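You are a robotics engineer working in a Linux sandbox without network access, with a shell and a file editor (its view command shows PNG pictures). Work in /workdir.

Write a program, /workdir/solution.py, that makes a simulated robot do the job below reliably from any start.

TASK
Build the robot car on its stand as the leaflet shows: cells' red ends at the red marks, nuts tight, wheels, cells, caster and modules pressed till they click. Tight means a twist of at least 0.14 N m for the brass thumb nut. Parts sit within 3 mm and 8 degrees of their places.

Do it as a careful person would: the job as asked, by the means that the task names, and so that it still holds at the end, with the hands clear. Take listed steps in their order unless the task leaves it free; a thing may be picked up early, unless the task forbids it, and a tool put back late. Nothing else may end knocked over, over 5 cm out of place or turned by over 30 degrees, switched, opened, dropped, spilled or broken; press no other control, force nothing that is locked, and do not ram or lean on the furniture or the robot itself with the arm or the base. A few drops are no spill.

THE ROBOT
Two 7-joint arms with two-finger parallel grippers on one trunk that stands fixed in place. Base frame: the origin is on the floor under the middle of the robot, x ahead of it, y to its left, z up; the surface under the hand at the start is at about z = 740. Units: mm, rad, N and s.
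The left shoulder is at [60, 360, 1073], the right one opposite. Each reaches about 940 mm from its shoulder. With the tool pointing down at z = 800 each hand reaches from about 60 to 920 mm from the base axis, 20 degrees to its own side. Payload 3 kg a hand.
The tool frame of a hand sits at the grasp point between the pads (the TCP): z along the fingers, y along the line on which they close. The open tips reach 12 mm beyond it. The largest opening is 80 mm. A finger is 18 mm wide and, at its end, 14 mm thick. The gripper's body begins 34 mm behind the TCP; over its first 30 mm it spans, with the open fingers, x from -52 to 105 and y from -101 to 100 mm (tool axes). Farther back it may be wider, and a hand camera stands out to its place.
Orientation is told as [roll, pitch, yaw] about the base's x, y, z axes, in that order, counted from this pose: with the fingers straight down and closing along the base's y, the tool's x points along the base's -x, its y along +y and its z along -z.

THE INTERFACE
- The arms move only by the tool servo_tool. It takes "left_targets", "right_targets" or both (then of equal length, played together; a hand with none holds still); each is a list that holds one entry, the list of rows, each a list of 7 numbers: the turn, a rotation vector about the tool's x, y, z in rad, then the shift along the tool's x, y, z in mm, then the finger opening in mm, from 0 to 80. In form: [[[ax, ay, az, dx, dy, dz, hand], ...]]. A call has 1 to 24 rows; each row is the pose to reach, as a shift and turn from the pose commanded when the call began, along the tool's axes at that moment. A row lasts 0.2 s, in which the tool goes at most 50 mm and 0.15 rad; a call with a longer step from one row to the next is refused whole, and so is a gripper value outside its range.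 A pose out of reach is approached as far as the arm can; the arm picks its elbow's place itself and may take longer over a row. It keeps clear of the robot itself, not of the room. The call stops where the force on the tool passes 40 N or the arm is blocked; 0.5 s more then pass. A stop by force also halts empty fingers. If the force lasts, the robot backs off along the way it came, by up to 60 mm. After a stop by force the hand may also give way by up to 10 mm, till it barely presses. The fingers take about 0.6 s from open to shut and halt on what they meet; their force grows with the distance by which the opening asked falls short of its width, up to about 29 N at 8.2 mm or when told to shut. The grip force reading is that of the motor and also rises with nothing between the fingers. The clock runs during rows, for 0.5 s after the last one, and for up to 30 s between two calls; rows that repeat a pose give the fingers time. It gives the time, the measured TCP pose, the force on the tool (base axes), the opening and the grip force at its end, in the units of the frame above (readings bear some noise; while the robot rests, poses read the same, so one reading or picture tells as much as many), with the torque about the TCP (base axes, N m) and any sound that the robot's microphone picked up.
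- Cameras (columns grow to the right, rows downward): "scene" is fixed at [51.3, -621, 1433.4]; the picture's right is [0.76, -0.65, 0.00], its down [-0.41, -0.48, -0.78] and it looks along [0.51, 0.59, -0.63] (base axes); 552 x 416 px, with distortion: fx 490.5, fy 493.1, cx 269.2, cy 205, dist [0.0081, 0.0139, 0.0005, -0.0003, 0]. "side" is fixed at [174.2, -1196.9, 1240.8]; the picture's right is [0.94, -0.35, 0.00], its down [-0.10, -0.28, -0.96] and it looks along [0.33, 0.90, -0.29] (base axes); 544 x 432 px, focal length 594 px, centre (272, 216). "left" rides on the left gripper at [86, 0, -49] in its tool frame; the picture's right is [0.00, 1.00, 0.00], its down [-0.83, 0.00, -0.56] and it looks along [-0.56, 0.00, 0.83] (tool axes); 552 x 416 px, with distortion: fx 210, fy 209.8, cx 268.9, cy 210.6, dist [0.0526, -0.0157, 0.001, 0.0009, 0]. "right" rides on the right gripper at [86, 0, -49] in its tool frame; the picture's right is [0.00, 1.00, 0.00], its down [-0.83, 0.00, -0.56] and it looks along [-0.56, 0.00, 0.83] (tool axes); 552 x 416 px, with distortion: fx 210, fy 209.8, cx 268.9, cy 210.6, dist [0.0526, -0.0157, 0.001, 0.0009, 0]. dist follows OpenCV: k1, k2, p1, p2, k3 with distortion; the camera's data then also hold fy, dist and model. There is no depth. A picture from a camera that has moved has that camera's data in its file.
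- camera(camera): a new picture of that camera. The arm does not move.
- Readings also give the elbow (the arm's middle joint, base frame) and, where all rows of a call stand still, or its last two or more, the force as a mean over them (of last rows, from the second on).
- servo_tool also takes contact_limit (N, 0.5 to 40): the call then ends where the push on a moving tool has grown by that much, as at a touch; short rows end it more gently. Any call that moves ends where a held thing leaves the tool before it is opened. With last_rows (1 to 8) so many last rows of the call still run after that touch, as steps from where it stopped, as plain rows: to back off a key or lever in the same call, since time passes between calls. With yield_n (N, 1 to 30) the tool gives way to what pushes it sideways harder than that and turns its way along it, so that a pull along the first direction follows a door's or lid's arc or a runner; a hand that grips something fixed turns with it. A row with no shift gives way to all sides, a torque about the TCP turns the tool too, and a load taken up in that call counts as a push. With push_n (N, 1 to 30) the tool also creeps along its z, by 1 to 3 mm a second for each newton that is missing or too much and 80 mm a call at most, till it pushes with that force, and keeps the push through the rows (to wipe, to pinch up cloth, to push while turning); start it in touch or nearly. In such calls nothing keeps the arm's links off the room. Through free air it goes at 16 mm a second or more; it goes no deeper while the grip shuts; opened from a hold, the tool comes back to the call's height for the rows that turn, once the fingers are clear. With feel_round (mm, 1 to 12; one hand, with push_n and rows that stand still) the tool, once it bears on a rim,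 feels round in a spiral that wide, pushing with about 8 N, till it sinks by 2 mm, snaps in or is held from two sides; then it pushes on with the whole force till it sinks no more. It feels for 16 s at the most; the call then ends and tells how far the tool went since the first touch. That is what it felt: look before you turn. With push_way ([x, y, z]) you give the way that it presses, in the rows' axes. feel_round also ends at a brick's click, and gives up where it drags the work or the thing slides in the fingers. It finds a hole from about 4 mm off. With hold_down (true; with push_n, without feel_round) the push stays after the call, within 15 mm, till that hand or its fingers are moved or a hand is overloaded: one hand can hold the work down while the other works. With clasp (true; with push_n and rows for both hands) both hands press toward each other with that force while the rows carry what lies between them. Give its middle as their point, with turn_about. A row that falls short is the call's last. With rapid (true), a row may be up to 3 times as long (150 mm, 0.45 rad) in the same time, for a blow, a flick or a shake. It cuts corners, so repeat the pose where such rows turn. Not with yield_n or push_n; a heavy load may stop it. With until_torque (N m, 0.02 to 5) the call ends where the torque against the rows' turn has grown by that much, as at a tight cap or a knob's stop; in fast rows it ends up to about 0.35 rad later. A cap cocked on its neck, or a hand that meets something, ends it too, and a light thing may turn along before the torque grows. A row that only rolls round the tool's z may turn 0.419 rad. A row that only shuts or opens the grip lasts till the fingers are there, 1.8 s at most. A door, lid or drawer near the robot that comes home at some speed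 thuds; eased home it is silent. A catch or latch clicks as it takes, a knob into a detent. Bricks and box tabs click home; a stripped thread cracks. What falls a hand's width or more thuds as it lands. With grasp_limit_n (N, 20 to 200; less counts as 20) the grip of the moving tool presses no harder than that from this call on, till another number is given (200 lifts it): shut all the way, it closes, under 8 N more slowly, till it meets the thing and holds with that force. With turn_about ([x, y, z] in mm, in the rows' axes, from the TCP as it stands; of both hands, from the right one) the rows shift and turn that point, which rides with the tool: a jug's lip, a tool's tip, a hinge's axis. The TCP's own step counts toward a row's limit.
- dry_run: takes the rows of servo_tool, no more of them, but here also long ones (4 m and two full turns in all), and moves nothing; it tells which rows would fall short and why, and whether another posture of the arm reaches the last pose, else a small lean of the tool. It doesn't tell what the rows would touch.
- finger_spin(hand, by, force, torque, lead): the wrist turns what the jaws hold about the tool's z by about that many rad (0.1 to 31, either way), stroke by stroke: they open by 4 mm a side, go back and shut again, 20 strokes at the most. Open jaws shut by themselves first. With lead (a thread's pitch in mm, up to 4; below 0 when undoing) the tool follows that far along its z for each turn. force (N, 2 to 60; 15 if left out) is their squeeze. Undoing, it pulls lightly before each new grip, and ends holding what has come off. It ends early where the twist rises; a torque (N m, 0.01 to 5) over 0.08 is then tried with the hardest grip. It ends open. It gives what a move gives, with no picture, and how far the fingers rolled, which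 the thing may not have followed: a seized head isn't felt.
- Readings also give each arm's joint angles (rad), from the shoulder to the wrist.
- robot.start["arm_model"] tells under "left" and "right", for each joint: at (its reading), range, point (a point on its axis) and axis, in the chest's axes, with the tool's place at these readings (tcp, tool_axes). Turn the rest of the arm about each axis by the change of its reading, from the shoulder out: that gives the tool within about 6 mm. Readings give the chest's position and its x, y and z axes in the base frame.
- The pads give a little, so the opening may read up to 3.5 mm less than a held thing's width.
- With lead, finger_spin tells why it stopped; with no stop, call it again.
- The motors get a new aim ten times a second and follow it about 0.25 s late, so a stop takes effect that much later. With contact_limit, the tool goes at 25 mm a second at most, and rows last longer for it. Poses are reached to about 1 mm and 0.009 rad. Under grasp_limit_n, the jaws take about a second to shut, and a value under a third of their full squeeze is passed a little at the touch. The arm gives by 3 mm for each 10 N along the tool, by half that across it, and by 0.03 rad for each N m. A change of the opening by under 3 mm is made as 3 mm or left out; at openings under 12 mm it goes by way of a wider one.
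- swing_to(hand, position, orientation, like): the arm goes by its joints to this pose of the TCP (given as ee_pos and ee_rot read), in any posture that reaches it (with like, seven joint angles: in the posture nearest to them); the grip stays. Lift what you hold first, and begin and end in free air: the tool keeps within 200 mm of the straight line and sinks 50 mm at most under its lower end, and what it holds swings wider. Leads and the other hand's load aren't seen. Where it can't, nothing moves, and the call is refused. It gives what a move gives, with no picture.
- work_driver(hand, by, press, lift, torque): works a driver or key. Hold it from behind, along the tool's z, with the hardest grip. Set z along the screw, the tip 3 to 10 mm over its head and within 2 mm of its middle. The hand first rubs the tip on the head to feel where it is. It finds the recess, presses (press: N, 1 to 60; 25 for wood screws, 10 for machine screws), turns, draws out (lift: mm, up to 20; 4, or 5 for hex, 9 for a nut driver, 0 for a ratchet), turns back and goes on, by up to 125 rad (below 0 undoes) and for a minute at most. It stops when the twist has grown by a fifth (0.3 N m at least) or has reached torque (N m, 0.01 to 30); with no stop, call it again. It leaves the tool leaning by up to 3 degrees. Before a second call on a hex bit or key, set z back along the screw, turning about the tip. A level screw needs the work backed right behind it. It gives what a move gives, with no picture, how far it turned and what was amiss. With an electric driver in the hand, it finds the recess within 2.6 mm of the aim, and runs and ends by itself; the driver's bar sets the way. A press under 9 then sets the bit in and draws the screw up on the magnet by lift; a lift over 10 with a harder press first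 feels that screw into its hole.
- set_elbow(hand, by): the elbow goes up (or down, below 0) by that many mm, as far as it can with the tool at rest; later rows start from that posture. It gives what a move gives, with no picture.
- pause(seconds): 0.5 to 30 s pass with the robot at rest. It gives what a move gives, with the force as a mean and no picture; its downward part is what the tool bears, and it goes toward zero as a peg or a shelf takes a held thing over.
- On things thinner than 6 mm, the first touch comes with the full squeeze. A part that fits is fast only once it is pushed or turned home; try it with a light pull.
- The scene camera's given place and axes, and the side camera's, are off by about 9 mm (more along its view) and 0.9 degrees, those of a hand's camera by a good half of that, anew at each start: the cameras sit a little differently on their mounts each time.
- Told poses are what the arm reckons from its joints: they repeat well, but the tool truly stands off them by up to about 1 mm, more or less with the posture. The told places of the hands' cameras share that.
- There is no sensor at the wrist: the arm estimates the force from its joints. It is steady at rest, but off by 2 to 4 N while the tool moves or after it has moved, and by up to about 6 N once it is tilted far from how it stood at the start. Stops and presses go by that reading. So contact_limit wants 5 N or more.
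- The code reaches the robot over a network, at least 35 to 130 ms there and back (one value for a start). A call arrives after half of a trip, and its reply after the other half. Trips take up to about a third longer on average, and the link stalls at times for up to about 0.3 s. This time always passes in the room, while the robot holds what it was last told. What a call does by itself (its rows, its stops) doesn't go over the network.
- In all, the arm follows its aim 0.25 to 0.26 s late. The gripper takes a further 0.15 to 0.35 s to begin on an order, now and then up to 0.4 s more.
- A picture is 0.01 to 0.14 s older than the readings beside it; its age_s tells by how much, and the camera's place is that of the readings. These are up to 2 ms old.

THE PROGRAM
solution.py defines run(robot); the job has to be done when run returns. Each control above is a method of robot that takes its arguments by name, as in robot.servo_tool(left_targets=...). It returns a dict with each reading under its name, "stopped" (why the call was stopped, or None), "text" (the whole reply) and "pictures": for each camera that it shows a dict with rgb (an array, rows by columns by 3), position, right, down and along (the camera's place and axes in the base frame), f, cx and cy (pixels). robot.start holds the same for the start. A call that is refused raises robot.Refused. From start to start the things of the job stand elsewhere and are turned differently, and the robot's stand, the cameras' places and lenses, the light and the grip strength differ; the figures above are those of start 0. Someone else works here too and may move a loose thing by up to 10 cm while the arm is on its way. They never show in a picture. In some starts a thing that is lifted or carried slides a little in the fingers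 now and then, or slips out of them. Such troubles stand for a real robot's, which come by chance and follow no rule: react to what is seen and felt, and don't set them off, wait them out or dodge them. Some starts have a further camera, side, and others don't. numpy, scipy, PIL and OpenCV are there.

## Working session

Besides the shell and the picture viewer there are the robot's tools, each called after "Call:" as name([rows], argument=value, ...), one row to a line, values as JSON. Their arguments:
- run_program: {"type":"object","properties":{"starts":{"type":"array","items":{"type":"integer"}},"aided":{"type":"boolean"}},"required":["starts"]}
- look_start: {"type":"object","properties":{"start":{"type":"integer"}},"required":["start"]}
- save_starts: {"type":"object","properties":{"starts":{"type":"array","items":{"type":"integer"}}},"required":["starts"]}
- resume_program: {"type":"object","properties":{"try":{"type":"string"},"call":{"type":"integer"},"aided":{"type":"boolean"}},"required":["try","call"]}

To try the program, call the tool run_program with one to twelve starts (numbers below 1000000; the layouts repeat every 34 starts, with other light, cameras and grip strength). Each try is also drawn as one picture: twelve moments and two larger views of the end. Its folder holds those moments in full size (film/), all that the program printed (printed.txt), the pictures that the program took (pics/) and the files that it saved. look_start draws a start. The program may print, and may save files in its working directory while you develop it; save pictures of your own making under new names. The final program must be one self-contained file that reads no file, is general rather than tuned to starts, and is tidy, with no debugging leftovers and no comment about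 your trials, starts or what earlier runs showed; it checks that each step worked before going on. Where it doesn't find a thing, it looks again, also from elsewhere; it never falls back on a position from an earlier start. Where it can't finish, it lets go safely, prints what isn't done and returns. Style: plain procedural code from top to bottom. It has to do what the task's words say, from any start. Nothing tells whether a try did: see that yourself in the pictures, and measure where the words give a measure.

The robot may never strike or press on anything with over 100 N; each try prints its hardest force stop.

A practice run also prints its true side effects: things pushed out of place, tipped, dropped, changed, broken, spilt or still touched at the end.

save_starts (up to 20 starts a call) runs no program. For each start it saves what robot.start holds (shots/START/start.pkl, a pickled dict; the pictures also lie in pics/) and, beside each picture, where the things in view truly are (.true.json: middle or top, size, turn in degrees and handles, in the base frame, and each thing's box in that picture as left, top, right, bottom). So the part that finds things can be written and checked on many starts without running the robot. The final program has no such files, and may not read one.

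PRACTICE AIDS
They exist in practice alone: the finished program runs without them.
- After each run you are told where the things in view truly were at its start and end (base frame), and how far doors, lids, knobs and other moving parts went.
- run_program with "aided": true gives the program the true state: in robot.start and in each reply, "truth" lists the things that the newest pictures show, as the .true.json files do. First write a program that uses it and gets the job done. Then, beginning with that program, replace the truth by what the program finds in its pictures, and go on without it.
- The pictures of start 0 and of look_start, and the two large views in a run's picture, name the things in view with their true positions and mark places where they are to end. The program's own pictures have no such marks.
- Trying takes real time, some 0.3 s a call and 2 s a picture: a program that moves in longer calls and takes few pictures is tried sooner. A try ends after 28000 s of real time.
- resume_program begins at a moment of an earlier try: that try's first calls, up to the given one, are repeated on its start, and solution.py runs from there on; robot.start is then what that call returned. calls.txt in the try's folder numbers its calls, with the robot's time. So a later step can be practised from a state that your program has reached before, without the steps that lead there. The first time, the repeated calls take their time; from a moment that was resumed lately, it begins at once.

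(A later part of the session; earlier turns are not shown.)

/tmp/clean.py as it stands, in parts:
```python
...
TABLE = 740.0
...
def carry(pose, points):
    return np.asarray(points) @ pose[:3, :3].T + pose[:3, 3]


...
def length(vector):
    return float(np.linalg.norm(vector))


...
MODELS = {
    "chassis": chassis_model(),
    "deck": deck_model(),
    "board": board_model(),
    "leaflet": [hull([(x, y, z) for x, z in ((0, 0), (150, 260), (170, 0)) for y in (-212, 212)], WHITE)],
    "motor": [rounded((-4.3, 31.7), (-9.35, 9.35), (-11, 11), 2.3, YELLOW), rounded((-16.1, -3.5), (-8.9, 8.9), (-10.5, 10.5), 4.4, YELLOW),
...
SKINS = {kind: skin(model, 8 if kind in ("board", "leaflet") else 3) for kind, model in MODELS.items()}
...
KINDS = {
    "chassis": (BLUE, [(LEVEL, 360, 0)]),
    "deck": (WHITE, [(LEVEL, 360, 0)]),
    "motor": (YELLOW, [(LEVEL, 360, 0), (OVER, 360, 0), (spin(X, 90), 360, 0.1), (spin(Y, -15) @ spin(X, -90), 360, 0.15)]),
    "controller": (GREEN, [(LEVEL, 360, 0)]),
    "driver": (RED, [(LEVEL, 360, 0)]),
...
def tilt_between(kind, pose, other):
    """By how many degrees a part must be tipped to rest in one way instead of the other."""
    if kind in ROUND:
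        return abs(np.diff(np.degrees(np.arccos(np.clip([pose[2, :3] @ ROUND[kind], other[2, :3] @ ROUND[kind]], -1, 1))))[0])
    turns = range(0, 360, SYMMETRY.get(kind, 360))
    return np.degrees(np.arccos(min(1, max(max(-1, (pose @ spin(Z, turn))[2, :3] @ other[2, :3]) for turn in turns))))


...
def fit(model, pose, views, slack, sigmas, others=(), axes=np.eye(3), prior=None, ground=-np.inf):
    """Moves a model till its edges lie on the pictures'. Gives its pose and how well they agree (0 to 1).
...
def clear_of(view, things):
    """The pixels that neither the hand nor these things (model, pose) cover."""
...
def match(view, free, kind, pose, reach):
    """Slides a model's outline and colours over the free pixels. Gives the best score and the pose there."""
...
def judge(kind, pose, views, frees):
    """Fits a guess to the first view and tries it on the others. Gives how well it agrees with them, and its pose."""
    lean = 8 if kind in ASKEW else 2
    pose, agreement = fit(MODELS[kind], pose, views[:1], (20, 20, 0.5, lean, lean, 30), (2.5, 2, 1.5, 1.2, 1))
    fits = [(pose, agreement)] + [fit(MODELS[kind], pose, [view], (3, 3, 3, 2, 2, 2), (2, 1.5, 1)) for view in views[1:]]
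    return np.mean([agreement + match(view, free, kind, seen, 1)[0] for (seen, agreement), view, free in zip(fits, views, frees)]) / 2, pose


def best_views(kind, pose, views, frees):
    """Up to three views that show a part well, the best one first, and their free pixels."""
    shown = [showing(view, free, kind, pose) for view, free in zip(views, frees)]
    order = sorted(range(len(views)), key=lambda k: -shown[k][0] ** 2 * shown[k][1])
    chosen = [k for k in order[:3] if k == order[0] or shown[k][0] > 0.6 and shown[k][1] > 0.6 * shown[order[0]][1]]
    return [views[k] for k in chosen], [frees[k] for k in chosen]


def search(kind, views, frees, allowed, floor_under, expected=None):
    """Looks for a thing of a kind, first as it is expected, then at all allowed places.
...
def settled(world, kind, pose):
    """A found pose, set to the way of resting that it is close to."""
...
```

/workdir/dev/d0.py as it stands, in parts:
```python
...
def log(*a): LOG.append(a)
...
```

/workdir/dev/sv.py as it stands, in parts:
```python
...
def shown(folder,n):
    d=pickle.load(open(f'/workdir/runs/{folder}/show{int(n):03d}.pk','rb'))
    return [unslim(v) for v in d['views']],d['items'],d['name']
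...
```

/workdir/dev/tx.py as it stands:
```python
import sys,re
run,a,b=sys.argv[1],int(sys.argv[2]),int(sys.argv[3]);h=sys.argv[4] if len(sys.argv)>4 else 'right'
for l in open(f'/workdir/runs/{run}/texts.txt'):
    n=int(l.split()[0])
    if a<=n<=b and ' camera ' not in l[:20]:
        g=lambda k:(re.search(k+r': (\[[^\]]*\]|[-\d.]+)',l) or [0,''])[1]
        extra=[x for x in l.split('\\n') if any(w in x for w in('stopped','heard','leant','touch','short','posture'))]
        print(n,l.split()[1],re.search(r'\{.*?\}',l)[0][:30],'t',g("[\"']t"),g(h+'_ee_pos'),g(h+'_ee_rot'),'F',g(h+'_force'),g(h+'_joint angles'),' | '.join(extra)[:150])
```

```bash
cd /workdir/dev; export OMP_NUM_THREADS=1 OPENBLAS_NUM_THREADS=1; cat d0.py | head -20; cat > t61.py <<'E'
from sv import *
import re,glob
rows=[]
for f in sorted(glob.glob('/workdir/runs/02[4567]_start*/log.txt')):
    L=open(f).read().split('\n'); run=f.split('/')[-2]
    for i,l in enumerate(L):
        m=re.match(r'(\d+) there (\S+) (\S+)',l)
        if not m: continue
        sc,sh=float(m[2]),float(m[3])
        nx=' '.join(L[i+1:i+4]); n=re.search(r'show (\d+)',nx)
        moved='has been moved' in nx
        if not n or (sc>0.55 and not moved): continue
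        vs,items,name=shown(run,n[1])
        kind,pose=items[0]; others=[(MODELS[k],p) for k,p in items[1:]]
        v=vs[-1]
        ag=fit(MODELS[kind],pose,[v],(1,1,1,1,1,1),(1.5,1),others)[1]
        ag0=[fit(MODELS[kind],pose,[u],(1,1,1,1,1,1),(1.5,1),others)[1] for u in vs[:-1]]
        print(run,m[1],n[1],kind,sc,sh,'MOVED' if moved else '',round(ag,2),np.round(ag0,2).tolist())
E
python t61.py
```

```text
import sys,glob,pickle,time,json
for f in sorted(glob.glob('/workdir/src/*.py')): exec(compile(open(f).read(),f,'exec'))
LOG=[]
def log(*a): LOG.append(a)
np.set_printoptions(precision=2,suppress=True,linewidth=170)
N=frame((86,0,-49),Rotation.from_matrix(np.array([[0,1,0],[-.8268,0,-.5625],[-.5625,0,.8268]]).T).as_matrix())
def load(s,pat):
    return [pickle.load(open(f,'rb')) for f in sorted(glob.glob(f'/workdir/runs/010_start{s}/*{pat}.pkl'))]
def truth(s): return json.load(open(f'/workdir/shots/{s%34}/pics/000_scene.true.json'))['things']
from scipy.spatial.transform import Rotation as Rot
MOUNTS=pickle.load(open('/workdir/dev/mounts.pkl','rb'))
def V(s,pat): return [dict(view_of(p,frame(*p['tool']),MOUNTS[s,p['hand']],p['gap']),p=p) for p in load(s,pat)]
def tile(ims,out,W=1900):
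    rows=[];cur=[]
    for i in ims:
        if cur and sum(c.shape[1] for c in cur)+i.shape[1]>W: rows.append(cur);cur=[]
        cur.append(i)
    rows.append(cur);R=[]
    W=max(sum(c.shape[1] for c in r) for r in rows)
    for r in rows:
026_start49 79 3 caster 0.39 1.0 MOVED 0.76 [0.81, 0.72]
026_start49 102 5 caster 0.4 1.0 MOVED 0.76 [0.8, 0.72]
026_start49 125 7 caster 0.39 1.0 MOVED 0.76 [0.83, 0.73]
026_start49 148 9 caster 0.36 1.0 MOVED 0.79 [0.79, 0.72]
026_start49 171 11 caster 0.38 1.0 MOVED 0.76 [0.82, 0.72]
026_start49 194 13 caster 0.41 1.0  0.77 [0.83, 0.71]
026_start51 101 8 caster 0.48 1.0  0.53 [0.82, 0.83]
026_start52 48 3 lamp -0.04 0.0  0.0 [0.85, 0.79]
026_start52 92 7 lamp 0.4 0.49  0.8 [0.66, 0.82]
026_start52 116 9 lamp 0.12 0.0  0.0 [0.81, 0.87]
026_start52 141 11 lamp -0.04 0.0  0.0 [0.72, 0.83]
026_start55 488 47 nut 0.19 0.08  0.84 [0.84, 0.83]
026_start56 356 33 wheel 0.16 1.0 MOVED 0.14 [0.79, 0.66]
026_start57 75 6 lamp 0.14 0.0  0.0 [0.79, 0.85]
026_start57 215 21 cell 0.09 1.0 MOVED 0.07 [0.58, 0.68]
026_start57 846 82 nut 0.25 0.4  0.66 [0.79, 0.7]
026_start58 71 5 caster 0.48 1.0  0.68 [0.78, 0.74]
027_start61 55 3 caster 0.4 1.0  0.78 [0.81, 0.76]
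027_start63 79 6 nut 0.01 1.0 MOVED 0.0 [0.57, 0.78]
027_start65 64 5 caster 0.2 1.0 MOVED 0.49 [0.64, 0.69]
027_start65 87 7 caster 0.23 1.0 MOVED 0.49 [0.67, 0.7]
027_start65 110 9 caster 0.19 1.0 MOVED 0.5 [0.64, 0.7]
027_start65 133 11 caster 0.22 1.0 MOVED 0.51 [0.65, 0.69]
027_start65 156 13 caster 0.2 1.0 MOVED 0.5 [0.65, 0.7]
027_start65 179 15 caster 0.19 1.0 MOVED 0.49 [0.65, 0.7]
027_start65 202 17 caster 0.2 1.0 MOVED 0.48 [0.65, 0.69]
027_start65 225 19 caster 0.21 1.0 MOVED 0.49 [0.65, 0.7]
027_start65 248 21 caster 0.24 1.0 MOVED 0.51 [0.65, 0.7]
027_start65 271 23 caster 0.19 1.0 MOVED 0.5 [0.65, 0.71]
027_start65 294 25 caster 0.26 1.0 MOVED 0.51 [0.64, 0.7]
027_start65 317 27 caster 0.19 1.0 MOVED 0.51 [0.64, 0.7]
027_start69 40 2 nut 0.18 0.04  0.46 [0.77, 0.71]
027_start69 497 48 nut 0.03 1.0 MOVED 0.11 [0.76, 0.78]
```

```bash
cd /workdir/dev; export OMP_NUM_THREADS=1 OPENBLAS_NUM_THREADS=1; sed -n 118,194p ../src/c_render.py; cat > t62.py <<'E'
from sv import *
def f(p): return (np.round(p[:3,3],1).tolist(), round(tilt_between('radio',KINDS['radio'][1][0][0],p),1), round(carry(p,SKINS['radio'])[:,2].min(),1))
true=shown('027_start64',76)[1][0][1]
for n in (75,77,79,81):
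    vs,items,_=shown('027_start64',n)
    frees=[clear_of(v,[]) for v in vs]
    q,p=search('radio',vs,frees,lambda pl:length((pl-true[:3,3])[:2])<40,lambda k,pl:TABLE,true)
    print(n,round(q,2),f(p),f(settled({},'radio',p)), 'refine true', f(fit(MODELS['radio'],true,vs,(2,2,.6,.4,.4,4),(1.5,1.2,1,1),ground=TABLE)[0]))
    ch,fr=best_views('radio',true,vs,frees); m=match(ch[0],fr[0],'radio',true,12)[1]; q,p=judge('radio',m,ch,fr); print('   expected',round(q,2),f(m),f(p))
E
python t62.py
```

```text
        local = cv2.blur(cv2.blur(weighted[y:y + h, x:x + w] * cover, (span, span)), (span, span))
        painted[y:y + h, x:x + w] += cover * (local[..., :3] + 0.01 * means[face]) / (local[..., 3:] + 0.01)
    return painted


def slopes_of(image):
    return [cv2.Sobel(image, -1, dx, 1 - dx, scale=0.125) for dx in (1, 0)]


def edge_terms(view, items, sigma, ground):
    """Compares the first item with the picture along its edges; the other items may hide it.

    Edges near the ground count little, for they run in shadow.
    Gives the normal equations of a small move in the camera's axes and of the model's growth along its own,
    and the sums of agreeing and of all edges.
    """
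    lens = view["lens"]
    window = window_of(lens, carry(items[0][1], corners_of(items[0][0])), 6 + 4 * sigma)
    if min(window[2:] - window[:2]) < 8:
        return np.zeros((9, 9)), np.zeros(9), 0.0, 0.0
    seen = crop(view["rgb"], window)
    drawing = draw(lens, items, window, 4 if sigma < 1.5 else 1)
    painted = blur(paint(seen, drawing, 3 + 2 * sigma), 0.75)
    seen_band, model_band = (blur(image, sigma) - blur(image, 2 * sigma + 1) for image in (seen, painted))
    slopes, seen_slopes = slopes_of(model_band), slopes_of(seen_band)
    model_power, seen_power, common = (blur((a[0] * b[0] + a[1] * b[1]) @ np.ones(3, np.float32), 1.5 + sigma)
                                       for a, b in ((slopes, slopes), (seen_slopes, seen_slopes), (slopes, seen_slopes)))
    floor = (1.6 / sigma) ** 2
    agreement = common / np.sqrt((model_power + 0.1 * floor) * (seen_power + 0.1 * floor))
    weight = np.clip(0.4 + 0.6 * agreement, 0.15, 1) ** 2 / (0.5 * (model_power + seen_power) + floor)

    kernel = np.ones((2 * int(1.5 + sigma) + 1,) * 2, np.uint8)
    faces, near = drawing["label"][0], drawing["near"][0]
    own = cv2.dilate(np.where(drawing["owners"][faces] == 0, near, 0), kernel)
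    edges = cv2.morphologyEx(faces.astype(np.float32), cv2.MORPH_GRADIENT, kernel) > 0
    at = np.nonzero(edges & crop(view["open"], window) & (own > 0) & (own >= cv2.dilate(near, kernel)))
    x, y, w = drawing["rays"][0, 0][at], drawing["rays"][1, 0][at], own[at]
    flow_x = lens["matrix"][0, 0] * np.stack([w, 0 * w, -x * w, -x * y, 1 + x * x, -y], 1)
    flow_y = lens["matrix"][1, 1] * np.stack([0 * w, w, -y * w, -1 - y * y, x * y, x], 1)
    rows = -(slopes[0][at][:, :, None] * flow_x[:, None] + slopes[1][at][:, :, None] * flow_y[:, None])
    model, pose = items[0]
    points = np.stack([x / w, y / w, 1 / w], 1)
    outward = (carry(inverse(pose), points) - middle_of(model)) * 2 / np.ptp(corners_of(model), axis=0)
    rows = np.concatenate([rows, rows[..., :3] @ pose[:3, :3] * outward[:, None]], 2)
    lit = 0.1 + 0.9 * ramp(carry(view["camera"], points)[:, 2] - ground, 1, 3)
    scaled = (rows * (weight[at] * lit)[:, None, None]).reshape(-1, 9)
    shown = lit * model_power[at] / (model_power[at] + floor)
    return (scaled.T @ rows.reshape(-1, 9), scaled.T @ (seen_band - model_band)[at].ravel(),
            float((shown * agreement[at]).sum()), float(shown.sum()))


def items_in(view, model, pose, others):
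    to_camera = inverse(view["camera"])
    return [(m, to_camera @ p) for m, p in [(model, pose), *others]] + view["hand"]


def fit(model, pose, views, slack, sigmas, others=(), axes=np.eye(3), prior=None, ground=-np.inf):
    """Moves a model till its edges lie on the pictures'. Gives its pose and how well they agree (0 to 1).

    slack tells how far it is likely to be off the prior pose: along the axes in mm, then about them in degrees.
    """
    prior = pose if prior is None else prior
    middle = middle_of(model)
    firmness = 1 / np.r_[slack[:3], np.radians(slack[3:]), [0.25] * 3] ** 2
    for sigma in sigmas:
        pivot = frame(carry(pose, middle), axes)
        off = np.r_[(pivot[:3, 3] - carry(prior, middle)) @ axes, turn_of(pose @ inverse(prior)) @ axes, 0, 0, 0]
        matrix, vector, agreeing, shown = np.diag(firmness), -firmness * off, 0.0, 0.0
        for view in views:
            terms = edge_terms(view, items_in(view, model, pose, others), sigma, ground)
            change = block_diag(adjoint(inverse(view["camera"]) @ pivot), np.eye(3))
            matrix += 0.1 * change.T @ terms[0] @ change
            vector += 0.13 * change.T @ terms[1]
            agreeing, shown = agreeing + terms[2], shown + terms[3]
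        step = np.linalg.solve(matrix, vector)
        pose = pivot @ frame(step[:3], step[3:6]) @ inverse(pivot) @ pose
    return pose, agreeing / (shown + 10)
75 0.8 ([476.8, -88.3, 742.4], np.float64(7.3), np.float64(736.8)) ([476.8, -88.3, 742.4], np.float64(7.3), np.float64(736.8)) refine true ([476.1, -88.5, 745.7], np.float64(0.9), np.float64(739.9))
   expected 0.77 ([476.7, -88.7, 745.6], np.float64(0.5), np.float64(739.8)) ([475.8, -88.1, 745.2], np.float64(4.8), np.float64(739.1))
77 0.79 ([476.5, -88.1, 741.6], np.float64(8.4), np.float64(736.0)) ([476.5, -88.1, 741.6], np.float64(8.4), np.float64(736.0)) refine true ([476.2, -88.6, 745.4], np.float64(1.0), np.float64(739.7))
   expected 0.77 ([476.3, -88.9, 745.6], np.float64(0.5), np.float64(739.8)) ([475.5, -88.1, 745.0], np.float64(5.6), np.float64(739.0))
79 0.76 ([476.0, -87.7, 741.4], np.float64(8.4), np.float64(735.9)) ([476.0, -87.7, 741.4], np.float64(8.4), np.float64(735.9)) refine true ([476.1, -88.4, 745.5], np.float64(1.0), np.float64(739.7))
   expected 0.74 ([476.1, -88.4, 745.6], np.float64(0.5), np.float64(739.8)) ([475.2, -87.9, 745.0], np.float64(5.5), np.float64(739.0))
81 0.81 ([477.2, -88.2, 741.8], np.float64(8.0), np.float64(736.2)) ([477.2, -88.2, 741.8], np.float64(8.0), np.float64(736.2)) refine true ([476.4, -88.6, 745.2], np.float64(1.0), np.float64(739.4))
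   expected 0.79 ([475.7, -88.6, 745.6], np.float64(0.5), np.float64(739.8)) ([475.4, -88.0, 745.0], np.float64(6.1), np.float64(738.9))
```

```bash
cd /workdir; grep -A1 "^[0-9]* ASKEW" runs/02[3-7]_start*/log.txt | grep -v "^--" | cut -c6-150 | head -70; awk '$1>=150 && $1<=215' runs/027_start63/log.txt | cut -c1-150; python dev/tx.py 027_start64 1264 1277 right | cut -c1-220
```

```text
024_start41/log.txt:446 ASKEW 0.71 (-0.3 3.4)
024_start41/log.txt-446 base 0.61 [1.3 -0.2 1.8 | -3.1 -0.2 -0.0] (677.6 31.9 769.9)
024_start41/log.txt:471 ASKEW 0.72 (-0.2 3.0)
024_start41/log.txt-471 base 0.58 [-0.4 1.2 -0.9 | 0.4 0.1 1.0] (677.1 33.0 769.0)
024_start41/log.txt:496 ASKEW 0.73 (-0.3 3.1)
024_start41/log.txt-496 base 0.64 [0.8 0.4 1.0 | -0.1 -0.1 0.6] (678.0 33.5 770.0)
024_start41/log.txt:521 ASKEW 0.70 (-0.2 3.1)
024_start41/log.txt-521 base 0.63 [0.6 0.6 0.3 | 0.0 0.1 0.7] (678.5 34.2 770.2)
024_start41/log.txt:539 ASKEW 0.72 (-0.0 3.2)
024_start41/log.txt-539 base 0.65 [-0.1 -0.1 -0.4 | -0.1 0.2 -0.0] (678.5 34.0 769.9)
024_start41/log.txt:553 ASKEW 0.67 (-0.1 2.4)
024_start41/log.txt-553 base 0.60 [-0.5 -0.4 -1.2 | 0.8 -0.1 -0.1] (678.0 33.5 768.7)
025_start41/log.txt:446 ASKEW 0.71 (-0.1 3.3)
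025_start41/log.txt-446 base 0.62 [1.2 -0.1 1.1 | -3.0 0.1 0.0] (677.5 32.0 769.2)
026_start49/log.txt:1155 ASKEW 0.75 (1.0 -1.0)
026_start49/log.txt-1155 base 0.71 [0.2 -0.8 -1.1 | 1.0 1.0 -0.5] (676.5 -71.0 789.4)
026_start51/log.txt:1014 ASKEW 0.73 (1.6 0.1)
026_start51/log.txt-1014 base 0.70 [-0.0 -0.4 -1.4 | -0.0 1.5 -0.3] (675.6 -69.5 787.3)
026_start51/log.txt:1247 ASKEW 0.77 (0.5 1.7)
026_start51/log.txt-1247 base 0.73 [-0.0 0.2 0.5 | -1.7 0.4 0.1] (676.1 -69.7 789.4)
026_start52/log.txt:1169 ASKEW 0.73 (1.0 -0.6)
026_start52/log.txt-1169 base 0.69 [0.1 -0.4 0.1 | 0.6 1.0 -0.4] (725.9 -21.1 788.8)
026_start56/log.txt:1322 ASKEW 0.81 (1.1 1.4)
026_start56/log.txt-1322 base 0.78 [0.7 -0.4 -1.3 | -1.4 1.0 -0.0] (675.9 -19.2 788.6)
026_start58/log.txt:1028 ASKEW 0.38 (4.2 3.6)
026_start58/log.txt-1028 base 0.15 [-2.1 -1.0 -0.1 | -3.8 3.9 -3.4] (724.7 -71.8 789.1)
026_start58/log.txt:1043 ASKEW 0.79 (-1.3 4.6)
026_start58/log.txt-1043 base 0.67 [-2.1 -1.3 6.3 | -0.5 -5.5 -1.0] (723.0 -72.5 795.6)
026_start58/log.txt:1058 ASKEW 0.86 (-0.7 5.1)
026_start58/log.txt-1058 base 0.71 [0.7 0.4 -0.2 | -0.6 0.6 0.1] (723.7 -72.2 795.4)
026_start58/log.txt:1072 ASKEW 0.84 (-1.2 4.7)
026_start58/log.txt-1072 base 0.68 [-0.7 -0.1 -0.1 | 0.4 -0.5 0.1] (722.9 -72.3 795.3)
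026_start58/log.txt:1084 ASKEW 0.87 (-1.0 4.3)
026_start58/log.txt-1084 base 0.72 [0.5 -0.3 -0.5 | 0.4 0.2 -0.1] (723.4 -72.6 794.8)
026_start58/log.txt:1104 ASKEW 0.86 (-1.1 4.3)
026_start58/log.txt-1104 base 0.69 [0.1 0.1 0.1 | -0.0 -0.1 0.0] (723.5 -72.6 794.9)
026_start58/log.txt:1192 ASKEW 0.47 (5.8 -4.7)
026_start58/log.txt-1192 base 0.37 [1.1 2.6 -7.3 | 8.7 7.3 3.8] (724.9 -70.6 787.5)
026_start58/log.txt:1236 ASKEW 0.78 (2.3 0.6)
026_start58/log.txt-1236 base 0.74 [-1.7 2.0 -3.5 | -0.6 2.3 1.6] (724.3 -69.2 791.7)
026_start58/log.txt:1256 ASKEW 0.80 (2.2 0.1)
026_start58/log.txt-1256 base 0.75 [-0.5 -0.0 -0.4 | 0.4 -0.1 0.1] (723.8 -69.2 791.3)
026_start58/log.txt:1300 ASKEW 0.78 (2.4 1.1)
026_start58/log.txt-1300 base 0.62 [-0.5 0.4 -0.2 | -0.9 0.2 0.1] (723.4 -68.9 791.1)
026_start58/log.txt:1320 ASKEW 0.78 (2.2 0.1)
026_start58/log.txt-1320 base 0.58 [0.0 0.0 0.8 | 1.0 -0.3 -0.0] (723.4 -68.9 791.9)
027_start63/log.txt:155 ASKEW 0.80 (0.2 3.3)
027_start63/log.txt-155 base 0.30 [-0.4 -8.8 3.2 | -3.3 0.2 -1.1] (725.4 -28.7 769.6)
027_start63/log.txt:993 ASKEW 0.69 (1.1 -0.6)
027_start63/log.txt-993 base 0.65 [-0.1 -0.6 -1.1 | 0.5 1.0 -0.4] (726.8 -20.9 788.7)
027_start63/log.txt:1077 ASKEW 0.64 (2.5 -1.0)
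027_start63/log.txt-1077 base 0.60 [-0.3 0.7 -3.5 | 0.9 2.5 0.4] (727.1 -20.0 786.1)
027_start64/log.txt:1261 ASKEW 0.70 (2.0 -0.2)
027_start64/log.txt-1261 base 0.65 [-0.6 0.2 -2.0 | 0.2 1.8 0.2] (776.1 -70.5 786.9)
027_start66/log.txt:1088 ASKEW 0.61 (2.3 -1.4)
027_start66/log.txt-1088 base 0.58 [-0.4 0.7 -2.2 | 1.4 2.2 0.5] (674.8 -68.5 785.6)
027_start69/log.txt:1240 ASKEW 0.69 (2.0 -1.2)
027_start69/log.txt-1240 base 0.62 [-0.6 0.5 -2.1 | 1.2 1.9 0.3] (725.4 81.7 787.4)
155 ASKEW 0.80 (0.2 3.3)
155 base 0.30 [-0.4 -8.8 3.2 | -3.3 0.2 -1.1] (725.4 -28.7 769.6)
163 shove (0.4 11.6 0.0) (1.1 10.6 -0.6) (-1.3 -2.1 -1.8) 3.70
171 shove (0.4 9.6 0.0) (0.4 7.5 0.3) (1.6 -4.5 -1.3) 3.80
173 SETBACK the car sat askew on its stand
173 PLAN fit left  lean 9>-57 w 17.9 cost 5 (435.3 206.2 752.6) (638.8 -20.1 766.4)
181 base 0.82 [-0.3 0.4 0.6 | -0.1 -0.0 0.1] (725.5 -19.5 767.0)
188 find caster 0.85
188 found [-0.3 -0.8 -1.2 | 1.0 -0.1 0.0]
190 there 0.77 1.00
190 hover [-0.1 -0.2 -1.5 | 1.8 -0.4 -0.0]
190 show 14
192 down [-0.7 -0.3 0.2 | 0.0 -0.1 -0.2] (-0.4 -0.3 -0.5)
193 shut 16.50 17.90 [-0.6 -0.3 0.1 | 0.0 -0.1 -0.2] (-0.4 -0.2 -0.6)
195 first 0.82 [-1.3 -0.3 0.0 | -0.1 -4.2 -0.1]
195 show 15
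197 REFUSED swing_to it found no way there; nothing moved
203 load 0.78 px 0.15 [-0.2 -0.0 0.1 | 0.2 -0.4 0.4] tight [-0.1 -0.3 -0.7 | 0.1 -4.3 0.1]
203 show 16
205 base 0.79 [0.1 0.1 -0.0 | -0.1 0.0 -0.0] (725.6 -19.4 767.0)
205 show 17
208 aim [0.1 -0.5 -0.5 | -0.1 -0.0 0.0] (0.4 -0.6 -0.8)
209 in (0.2 0.2 1.7) (0.1 0.1 1.3)
210   press 5 (0.2 -0.2 -0.2) (-0.8 0.8 5.3) 16.50
211   press 9 (0.2 -0.3 -0.2) (0.4 0.5 8.8) 16.50
212   press 13 (0.4 -0.3 -0.3) (-0.8 0.2 13.0) 16.50
213 SOUND heard: snap
213   press 17 (0.3 -0.2 -1.1) (-3.8 -0.3 16.0) 16.50
214   eased (-0.6 0.3 -1.0) (-0.9 -1.2 0.3)
1264 pause {'seconds': 0.5} t 2181.8 [825.7, -71.0, 865.0] [0.0, 0.242, 3.138] F [-1.4, 1.6, 0.1] [0.387, 1.023, -0.023, 1.072, -0.096, 0.824, -2.704] 
1265 servo_tool {} t 2183.0 [825.6, -70.5, 824.6] [-0.004, 0.246, -3.136] F [-0.3, 0.0, 2.3] [0.382, 1.093, -0.016, 1.054, -0.105, 0.766, -2.702] 
1266 servo_tool {'contact_limit': 7} t 2185.0 [826.3, -70.4, 808.8] [0.0, 0.25, 3.14] F [-3.3, 2.4, 5.7] [0.386, 1.129, -0.017, 1.028, -0.11, 0.756, -2.69] 
1267 servo_tool {} t 2186.1 [826.9, -69.6, 808.7] [0.0, 0.243, 3.142] F [-0.8, 3.5, 0.5] [0.384, 1.136, -0.014, 1.012, -0.108, 0.77, -2.693] stopped in row 1 (right hand): the force on the tool passed its limit at 40 N (
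1268 servo_tool {'contact_limit': 7} t 2188.2 [828.6, -69.0, 808.6] [0.0, 0.241, 3.14] F [-4.6, 0.7, 1.7] [0.382, 1.148, -0.014, 0.99, -0.108, 0.784, -2.693] 
1269 servo_tool {} t 2189.7 [829.4, -68.6, 808.8] [0.0, 0.241, 3.14] F [-0.6, -0.2, -0.2] [0.382, 1.154, -0.014, 0.979, -0.108, 0.787, -2.693] 
1270 servo_tool {} t 2191.3 [829.1, -68.4, 867.7] [0.0, 0.241, 3.14] F [0.8, 1.8, 2.0] [0.377, 1.04, -0.002, 1.03, -0.115, 0.85, -2.697] 
1271 swing_to {'hand': 'right'} t 2192.9 [726.6, -70.2, 868.7] [0.0, 0.0, 3.14] F [0.8, 1.4, 0.1] [0.394, 0.784, 0.019, 1.426, -0.017, 0.932, -2.721] 
1272 pause {'seconds': 0.5} t 2194.0 [726.7, -70.0, 868.5] [0.0, -0.002, 3.14] F [0.7, 1.4, -0.4] [0.394, 0.785, 0.019, 1.422, -0.017, 0.935, -2.721] 
1273 servo_tool {} t 2195.2 [727.3, -71.0, 828.2] [0.0, -0.002, 3.14] F [-1.1, 0.4, 0.2] [0.389, 0.853, 0.026, 1.415, -0.024, 0.876, -2.719] 
1274 servo_tool {'contact_limit': 7} t 2197.2 [725.9, -70.3, 808.2] [-0.002, 0.004, -3.136] F [0.5, 2.0, 1.2] [0.387, 0.883, 0.03, 1.417, -0.03, 0.838, -2.719] 
1275 servo_tool {} t 2198.8 [725.8, -70.2, 808.3] [0.005, 0.004, -3.136] F [0.3, 2.5, 1.9] [0.391, 0.885, 0.026, 1.415, -0.035, 0.841, -2.717] 
1276 servo_tool {'contact_limit': 7} t 2200.5 [726.2, -69.6, 808.4] [0.005, 0.0, -3.138] F [-6.4, 2.0, 2.7] [0.391, 0.888, 0.026, 1.407, -0.033, 0.848, -2.714] 
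1277 servo_tool {} t 2202.5 [726.2, -69.6, 808.4] [0.007, 0.0, -3.138] F [0.6, 1.9, 0.9] [0.393, 0.888, 0.026, 1.408, -0.037, 0.85, -2.714] 
```

```bash
cd /workdir; awk '$1>=32 && $1<=155' runs/027_start63/log.txt | cut -c1-150; python dev/tx.py 027_start63 36 150 | awk '{print}' | cut -c1-120 | grep -v "camera\|pause" | head -0; awk '$1>=1125 && $1<=1165' runs/027_start64/log.txt | cut -c1-150 | head -0; grep -n "passed its limit" runs/027_start6[47]/texts.txt | cut -c1-260
```

```text
37 find lamp 1.00
37 closely (4.0 -9.6 -0.2 0.0 -0.2 0.0 -0.1 -9.4)
37 show 2
37 PLAN set right  lean 27>-54 w 17.3 cost 13 (764.2 -100.8 745.2) (458.5 -57.2 740.7)
47 find lamp 0.98
47 found [0.0 -0.7 -0.1 | -0.5 -0.6 -0.4]
49 there 0.89 1.00
49 hover [0.1 -0.9 -0.1 | -1.0 -1.0 -0.3]
49 show 3
51 down [0.4 0.8 -0.5 | -0.2 -0.1 -0.1] (-0.8 -0.8 -0.4)
52 shut 16.30 17.30 [0.3 0.8 -0.5 | -0.2 -0.1 -0.1] (-0.9 -0.8 -0.4)
54 first 0.66 [-0.1 -0.1 -0.4 | -0.5 0.9 0.3]
54 show 4
61 load 0.78 px 1.47 [0.4 -0.1 0.4 | -0.3 1.3 0.4] tight [-0.0 -0.2 -0.1 | -0.6 0.4 0.4]
63 set (0.7 0.4 -0.1) (-1.7 2.6 -1.0)
67 laid [458.4 -58.3 740.0 | -0.0 -0.0 150.2]
67 find lamp 0.95
67 rests [459.6 -56.7 740.0 | 0.0 -0.0 149.0] loose True
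67 show 5
67 PLAN set right  lean -20>-20 w 21.3 cost 8 (846.4 -58.1 740.0) (475.0 75.0 740.0)
77 find nut 0.95
77 found [-0.3 0.2 -0.5 | -0.1 0.1 -0.0]
79 there 0.01 1.00
79 show 6
79 SETBACK it has been moved
87 find nut 0.94
87 show 7
94 find nut 0.85
94 PLAN set left ASKEW lean 18>18 w 21.3 cost 14 (825.9 12.9 740.0) (475.0 75.0 740.0)
105 find nut 0.94
105 found [-0.3 -0.6 -0.1 | 0.3 -0.4 -0.0]
107 there 0.61 0.12
107 hover [-0.2 -0.5 -0.1 | 0.5 -0.7 0.0]
107 show 8
109 down [-0.0 -0.4 -0.9 | -0.3 -0.3 0.3] (0.1 0.4 0.3)
110 shut 19.70 21.30 [-0.1 -0.5 -1.2 | -0.3 -0.3 0.3] (0.9 0.0 1.1)
112 first 0.20 [-0.1 0.9 -0.1 | -0.1 3.4 -0.9]
112 show 9
119 set (0.1 -0.0 0.3) (-1.5 0.0 0.3)
123 laid [475.2 74.9 740.0 | -0.0 -0.0 -60.4]
123 find nut 1.01
123 rests [474.4 78.5 740.0 | 0.0 -0.0 -66.7] loose True
123 show 10
123 === caster t=204 cpu=37 real=349
123 PLAN set left  lean 0>24 w 27.8 cost 2 (703.3 264.8 759.9) (429.0 210.0 752.7)
130 find caster 0.84
130 found [-0.2 -0.1 -0.8 | -0.1 -2.0 0.0]
132 there 0.75 1.00
132 hover [-0.0 -0.0 -0.6 | -1.1 -2.6 0.0]
132 show 11
134 down [0.3 -0.4 -0.0 | 0.3 0.0 -0.1] (-0.5 -1.7 0.9)
135 shut 26.60 27.80 [0.3 -0.4 -0.0 | 0.3 0.0 -0.1] (-0.7 -1.7 0.9)
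137 first 0.54 [0.3 -0.1 -0.3 | 0.0 3.7 -0.0]
137 show 12
141 load 0.47 px 3.59 [-2.4 -0.1 0.9 | 0.0 -11.8 0.3] tight [-2.5 -0.3 0.9 | -0.0 -12.9 0.7]
143 set (0.8 -0.2 0.8) (-1.5 0.9 -0.1)
147 laid [429.8 209.8 752.7 | 51.4 -51.3 -79.2]
147 find caster 0.66
147 rests [435.3 206.2 752.6 | 50.8 -49.1 -67.6] loose True
147 show 13
147 PLAN fit left  lean 9>-57 w 17.9 cost 5 (435.3 206.2 752.6) (638.8 -20.1 766.4)
155 ASKEW 0.80 (0.2 3.3)
155 base 0.30 [-0.4 -8.8 3.2 | -3.3 0.2 -1.1] (725.4 -28.7 769.6)
runs/027_start64/texts.txt:1196:1196 servo_tool real=1.4 pics=[] {'contact_limit': 7} "t: 2081.6\nleft_ee_pos: [330.1, 329.9, 1079.9]\nleft_ee_rot: [-0.002, 0.0, 0.0]\nleft_force: [-1.0, -0.7, 0.0]\nleft_moment: [0.2, -0.14, 0.17]\nleft_finger_gap: 80.0\nleft_
runs/027_start64/texts.txt:1267:1267 servo_tool real=2.9 pics=[] {} "t: 2186.1\nleft_ee_pos: [330.4, 330.0, 1080.4]\nleft_ee_rot: [0.0, 0.0, -0.003]\nleft_force: [0.8, 0.9, 1.1]\nleft_mean force: [0.77, 1.09, 1.28]\nleft_moment: [-0.09, -0.02, 0.22]\nleft_fing
runs/027_start67/texts.txt:384:384 servo_tool real=1.5 pics=[] {'contact_limit': 7} "t: 572.0\nleft_ee_pos: [837.7, 507.0, 756.2]\nleft_ee_rot: [0.003, -0.475, 0.025]\nleft_force: [0.6, 1.1, 1.2]\nleft_moment: [-0.21, 0.23, 0.19]\nleft_finger_gap: 66.0\nleft_g
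```

```bash
cd /workdir; python dev/tx.py 027_start63 76 94 right | grep -v "camera" | cut -c1-110; python dev/tx.py 027_start63 95 120 left | grep -v "camera" | cut -c1-110; python dev/tx.py 027_start63 148 155 left | grep -v "camera" | cut -c1-110;  python dev/tx.py 027_start64 1194 1197 right | cut -c1-250;  awk '$1>=1186 && $1<=1200' runs/027_start64/log.txt | cut -c1-150;  python dev/tx.py 027_start67 382 385 left | cut -c1-250; awk '$1>=374 && $1<=388' runs/027_start67/log.txt | cut -c1-150; ls runs/027_start63/film
```

```text
77 servo_tool {} t 132.4 [845.2, -57.8, 814.7] [0.007, 0.349, -2.885] F [-2.0, -0.1, -0.5] [0.33, 1.164, 0.073
78 servo_tool {} t 134.0 [845.7, -57.6, 777.5] [0.0, 0.345, -2.887] F [-1.9, 0.3, -0.2] [0.328, 1.26, 0.079, 0
80 servo_tool {'contact_limit': 15} t 138.8 [845.4, -58.2, 869.7] [0.0, 0.345, -2.887] F [-2.7, 0.2, 1.0] [0.3
81 servo_tool {} t 140.7 [845.4, -58.1, 869.7] [0.0, 0.345, -2.887] F [-2.8, 0.2, 0.8] [0.332, 1.058, 0.066, 1
82 swing_to {'hand': 'right'} t 142.3 [781.6, -57.5, 863.4] [-0.002, 0.44, 3.137] F [-2.8, -0.5, -1.7] [0.508,
83 pause {'seconds': 0.5} t 143.5 [781.7, -57.6, 863.3] [0.0, 0.438, 3.138] F [-3.3, -0.7, -1.6] [0.506, 0.829
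85 servo_tool {} t 145.0 [821.7, 12.1, 873.2] [0.0, 0.436, 3.138] F [-1.9, -0.2, -0.8] [0.531, 1.063, -0.091, 
87 servo_tool {} t 146.8 [781.4, -58.4, 863.3] [-0.002, 0.438, 3.138] F [-3.0, 0.4, -0.2] [0.489, 0.826, -0.10
88 swing_to {'hand': 'right'} t 149.1 [772.8, -18.0, 880.4] [-0.002, 0.434, -2.62] F [-2.2, 1.6, 0.8] [0.346, 
89 swing_to {'hand': 'right'} t 150.4 [773.1, -18.5, 791.5] [-0.002, 0.434, -2.62] F [-0.6, 0.1, -0.7] [0.347,
90 pause {'seconds': 0.5} t 151.5 [773.1, -18.4, 791.6] [-0.002, 0.434, -2.62] F [-0.7, 0.2, -0.7] [0.347, 0.9
92 servo_tool {} t 153.1 [813.0, 51.3, 801.9] [-0.004, 0.434, -2.62] F [-1.6, 1.2, -0.7] [0.436, 1.246, 0.11, 
94 servo_tool {} t 154.7 [773.2, -18.7, 791.1] [-0.002, 0.436, -2.619] F [-1.7, 0.1, 0.6] [0.33, 0.997, 0.131,
95 servo_tool {} t 160.9 [330.0, 330.1, 1080.1] [0.003, 0.002, 0.002] F [-1.2, -1.2, 0.2] [0.044, -0.942, 0.06
96 swing_to {'hand': 'right'} t 163.9 [330.0, 330.0, 1080.0] [0.003, 0.002, 0.002] F [0.6, -0.2, -1.3] [0.044,
97 swing_to {'hand': 'right'} t 166.9 [330.0, 330.0, 1080.1] [0.003, 0.002, 0.002] F [-0.5, 1.2, -0.8] [0.044,
98 pause {'seconds': 0.5} t 168.0 [329.9, 330.1, 1080.1] [0.003, 0.002, 0.002] F [-0.5, 0.9, -0.8] [0.044, -0.
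99 swing_to {'hand': 'left'} t 170.6 [655.7, 193.2, 1102.1] [-0.098, -0.121, 0.263] F [-0.4, -0.2, 0.6] [0.19,
100 swing_to {'hand': 'left'} t 173.1 [824.7, 13.2, 822.2] [-0.262, -0.166, 0.56] F [-1.3, -0.9, -1.2] [0.428,
101 pause {'seconds': 0.5} t 174.2 [824.9, 13.2, 822.7] [-0.264, -0.166, 0.56] F [-1.4, -0.9, -1.3] [0.428, 1.
103 servo_tool {} t 175.8 [864.3, 82.8, 832.8] [-0.264, -0.166, 0.56] F [-1.2, -1.5, -2.1] [0.319, 1.216, 0.01
105 servo_tool {} t 177.4 [825.4, 12.9, 822.3] [-0.264, -0.166, 0.56] F [-1.0, -1.6, -2.6] [0.429, 1.162, -0.0
106 servo_tool {} t 179.0 [823.2, 18.5, 783.5] [-0.264, -0.166, 0.56] F [0.2, -0.4, -1.2] [0.422, 1.227, -0.00
108 servo_tool {} t 180.3 [823.8, 16.6, 776.9] [-0.25, -0.157, 0.566] F [-0.4, 0.2, -0.2] [0.428, 1.267, -0.01
109 servo_tool {'contact_limit': 7} t 182.5 [825.8, 13.0, 763.1] [-0.246, -0.166, 0.557] F [0.1, 0.4, 0.3] [0.
110 servo_tool {} t 184.2 [825.8, 13.0, 763.4] [-0.246, -0.166, 0.557] F [0.9, 0.0, 1.1] [0.433, 1.33, -0.016,
111 servo_tool {} t 185.2 [825.8, 13.1, 766.3] [-0.246, -0.166, 0.557] F [-0.8, -0.7, -2.6] [0.433, 1.321, -0.
113 servo_tool {} t 187.0 [825.4, 13.6, 822.3] [-0.258, -0.162, 0.559] F [-0.8, -1.4, -0.8] [0.429, 1.166, -0.
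114 swing_to {'hand': 'left'} t 188.2 [824.9, 14.2, 879.1] [-0.257, -0.162, 0.558] F [0.3, 0.8, -2.1] [0.429, 
115 swing_to {'hand': 'left'} t 193.2 [475.6, 74.5, 880.1] [-0.267, -0.169, -2.578] F [-1.0, 0.4, 0.0] [0.62, 
116 swing_to {'hand': 'left'} t 194.2 [475.5, 74.2, 822.6] [-0.269, -0.169, -2.576] F [-1.4, 0.8, -0.9] [0.644
117 pause {'seconds': 0.5} t 195.3 [475.4, 74.4, 822.8] [-0.268, -0.171, -2.578] F [-1.5, 0.9, -0.9] [0.644, 0
118 servo_tool {} t 196.6 [476.6, 74.3, 777.0] [-0.268, -0.171, -2.578] F [-2.1, -0.1, -1.6] [0.63, 0.539, -0.
119 servo_tool {'contact_limit': 5} t 199.6 [476.3, 74.4, 763.4] [-0.262, -0.173, -2.579] F [-1.5, 0.0, 0.3] [
120 servo_tool {} t 201.2 [476.3, 74.4, 763.4] [-0.262, -0.173, -2.579] F [-1.5, 0.2, -0.2] [0.621, 0.569, -0.
148 servo_tool {} t 246.3 [430.6, 209.8, 816.6] [0.002, -0.192, -3.133] F [-0.7, 0.3, -1.4] [0.276, 0.19, 0.09
149 swing_to {'hand': 'left'} t 247.4 [430.7, 209.2, 880.0] [0.002, -0.192, -3.131] F [-0.9, 1.0, -2.2] [0.267
150 swing_to {'hand': 'left'} t 250.9 [636.6, -22.5, 845.4] [0.0, 0.991, -2.356] F [-1.6, -1.4, -2.1] [0.82, 0
151 pause {'seconds': 0.5} t 252.1 [636.6, -22.2, 845.7] [0.0, 0.989, -2.356] F [-1.7, -1.3, -2.0] [0.82, 0.81
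153 servo_tool {} t 253.7 [567.4, -62.2, 855.1] [0.0, 0.989, -2.356] F [-0.3, -0.6, -0.6] [0.909, 0.761, 0.01,
155 servo_tool {} t 255.2 [637.0, -21.9, 845.6] [-0.002, 0.989, -2.358] F [-2.2, -1.2, -0.4] [0.82, 0.82, -0.0
1195 servo_tool {} t 2079.4 [911.1, -316.0, 770.7] [0.0, 0.702, 3.119] F [-0.8, 0.3, 1.1] [0.065, 1.257, -0.045, 1.114, -0.199, 0.073, -2.861] 
1196 servo_tool {'contact_limit': 7} t 2081.6 [909.9, -315.3, 756.1] [0.0, 0.702, 3.119] F [-0.7, 0.9, 0.1] [0.065, 1.295, -0.047, 1.082, -0.202, 0.066, -2.852] stopped in row 8 (right hand): the force on the tool passed its limit at 40 N (the readin
1197 servo_tool {} t 2083.2 [909.8, -315.3, 756.0] [0.0, 0.702, 3.119] F [-0.7, 0.9, 0.2] [0.065, 1.295, -0.047, 1.082, -0.202, 0.066, -2.852] 
1192 find lamp 0.96
1192 found [-0.4 0.6 -0.6 | 0.2 0.9 0.3]
1194 there 1.06 1.00
1194 hover [-0.3 0.6 -0.4 | 0.2 0.7 0.3]
1194 show 111
1196 down [0.6 -0.1 -1.6 | 0.0 0.0 0.1] (-0.7 0.9 0.1)
1197 shut 22.60 20.90 [0.5 -0.1 -1.6 | 0.0 0.0 0.1] (-0.7 0.9 0.2)
1199 first 0.68 [0.5 0.1 0.3 | -0.4 11.0 0.5]
1199 show 112
383 servo_tool {} t 569.7 [838.1, 507.1, 772.2] [0.002, -0.478, 0.026] F [1.2, 1.5, 0.6] [-0.188, 1.037, 0.019, 1.419, 0.251, 0.218, -0.389] 
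384 servo_tool {'contact_limit': 7} t 572.0 [837.7, 507.0, 756.2] [0.003, -0.475, 0.025] F [0.6, 1.1, 1.2] [-0.19, 1.073, 0.021, 1.395, 0.248, 0.211, -0.391] stopped in row 8 (left hand): the force on the tool passed its limit at 40 N (the readings a
385 servo_tool {} t 573.6 [837.6, 506.9, 756.0] [0.003, -0.475, 0.025] F [0.5, 0.9, 1.2] [-0.19, 1.073, 0.021, 1.395, 0.248, 0.211, -0.391] 
380 find wheel 1.00
380 found [-2.7 -0.3 0.5 | -0.2 -0.3 0.0]
382 there 1.07 1.00
382 hover [-2.7 -0.3 0.4 | -0.1 -0.2 0.0]
382 show 38
384 down [-0.4 0.2 -0.6 | 0.1 -0.1 0.0] (0.6 1.1 1.2)
385 shut 56.90 57.70 [-0.3 0.1 -0.5 | 0.1 -0.1 0.0] (0.5 0.9 1.2)
387 first 0.69 [1.0 -0.4 -1.2 | -0.2 0.8 0.1]
387 show 39
00_0s.png
01_78s.png
02_127s.png
03_204s.png
04_325s.png
05_498s.png
06_681s.png
07_891s.png
08_1118s.png
09_1465s.png
10_1808s.png
11_2202s.png
```

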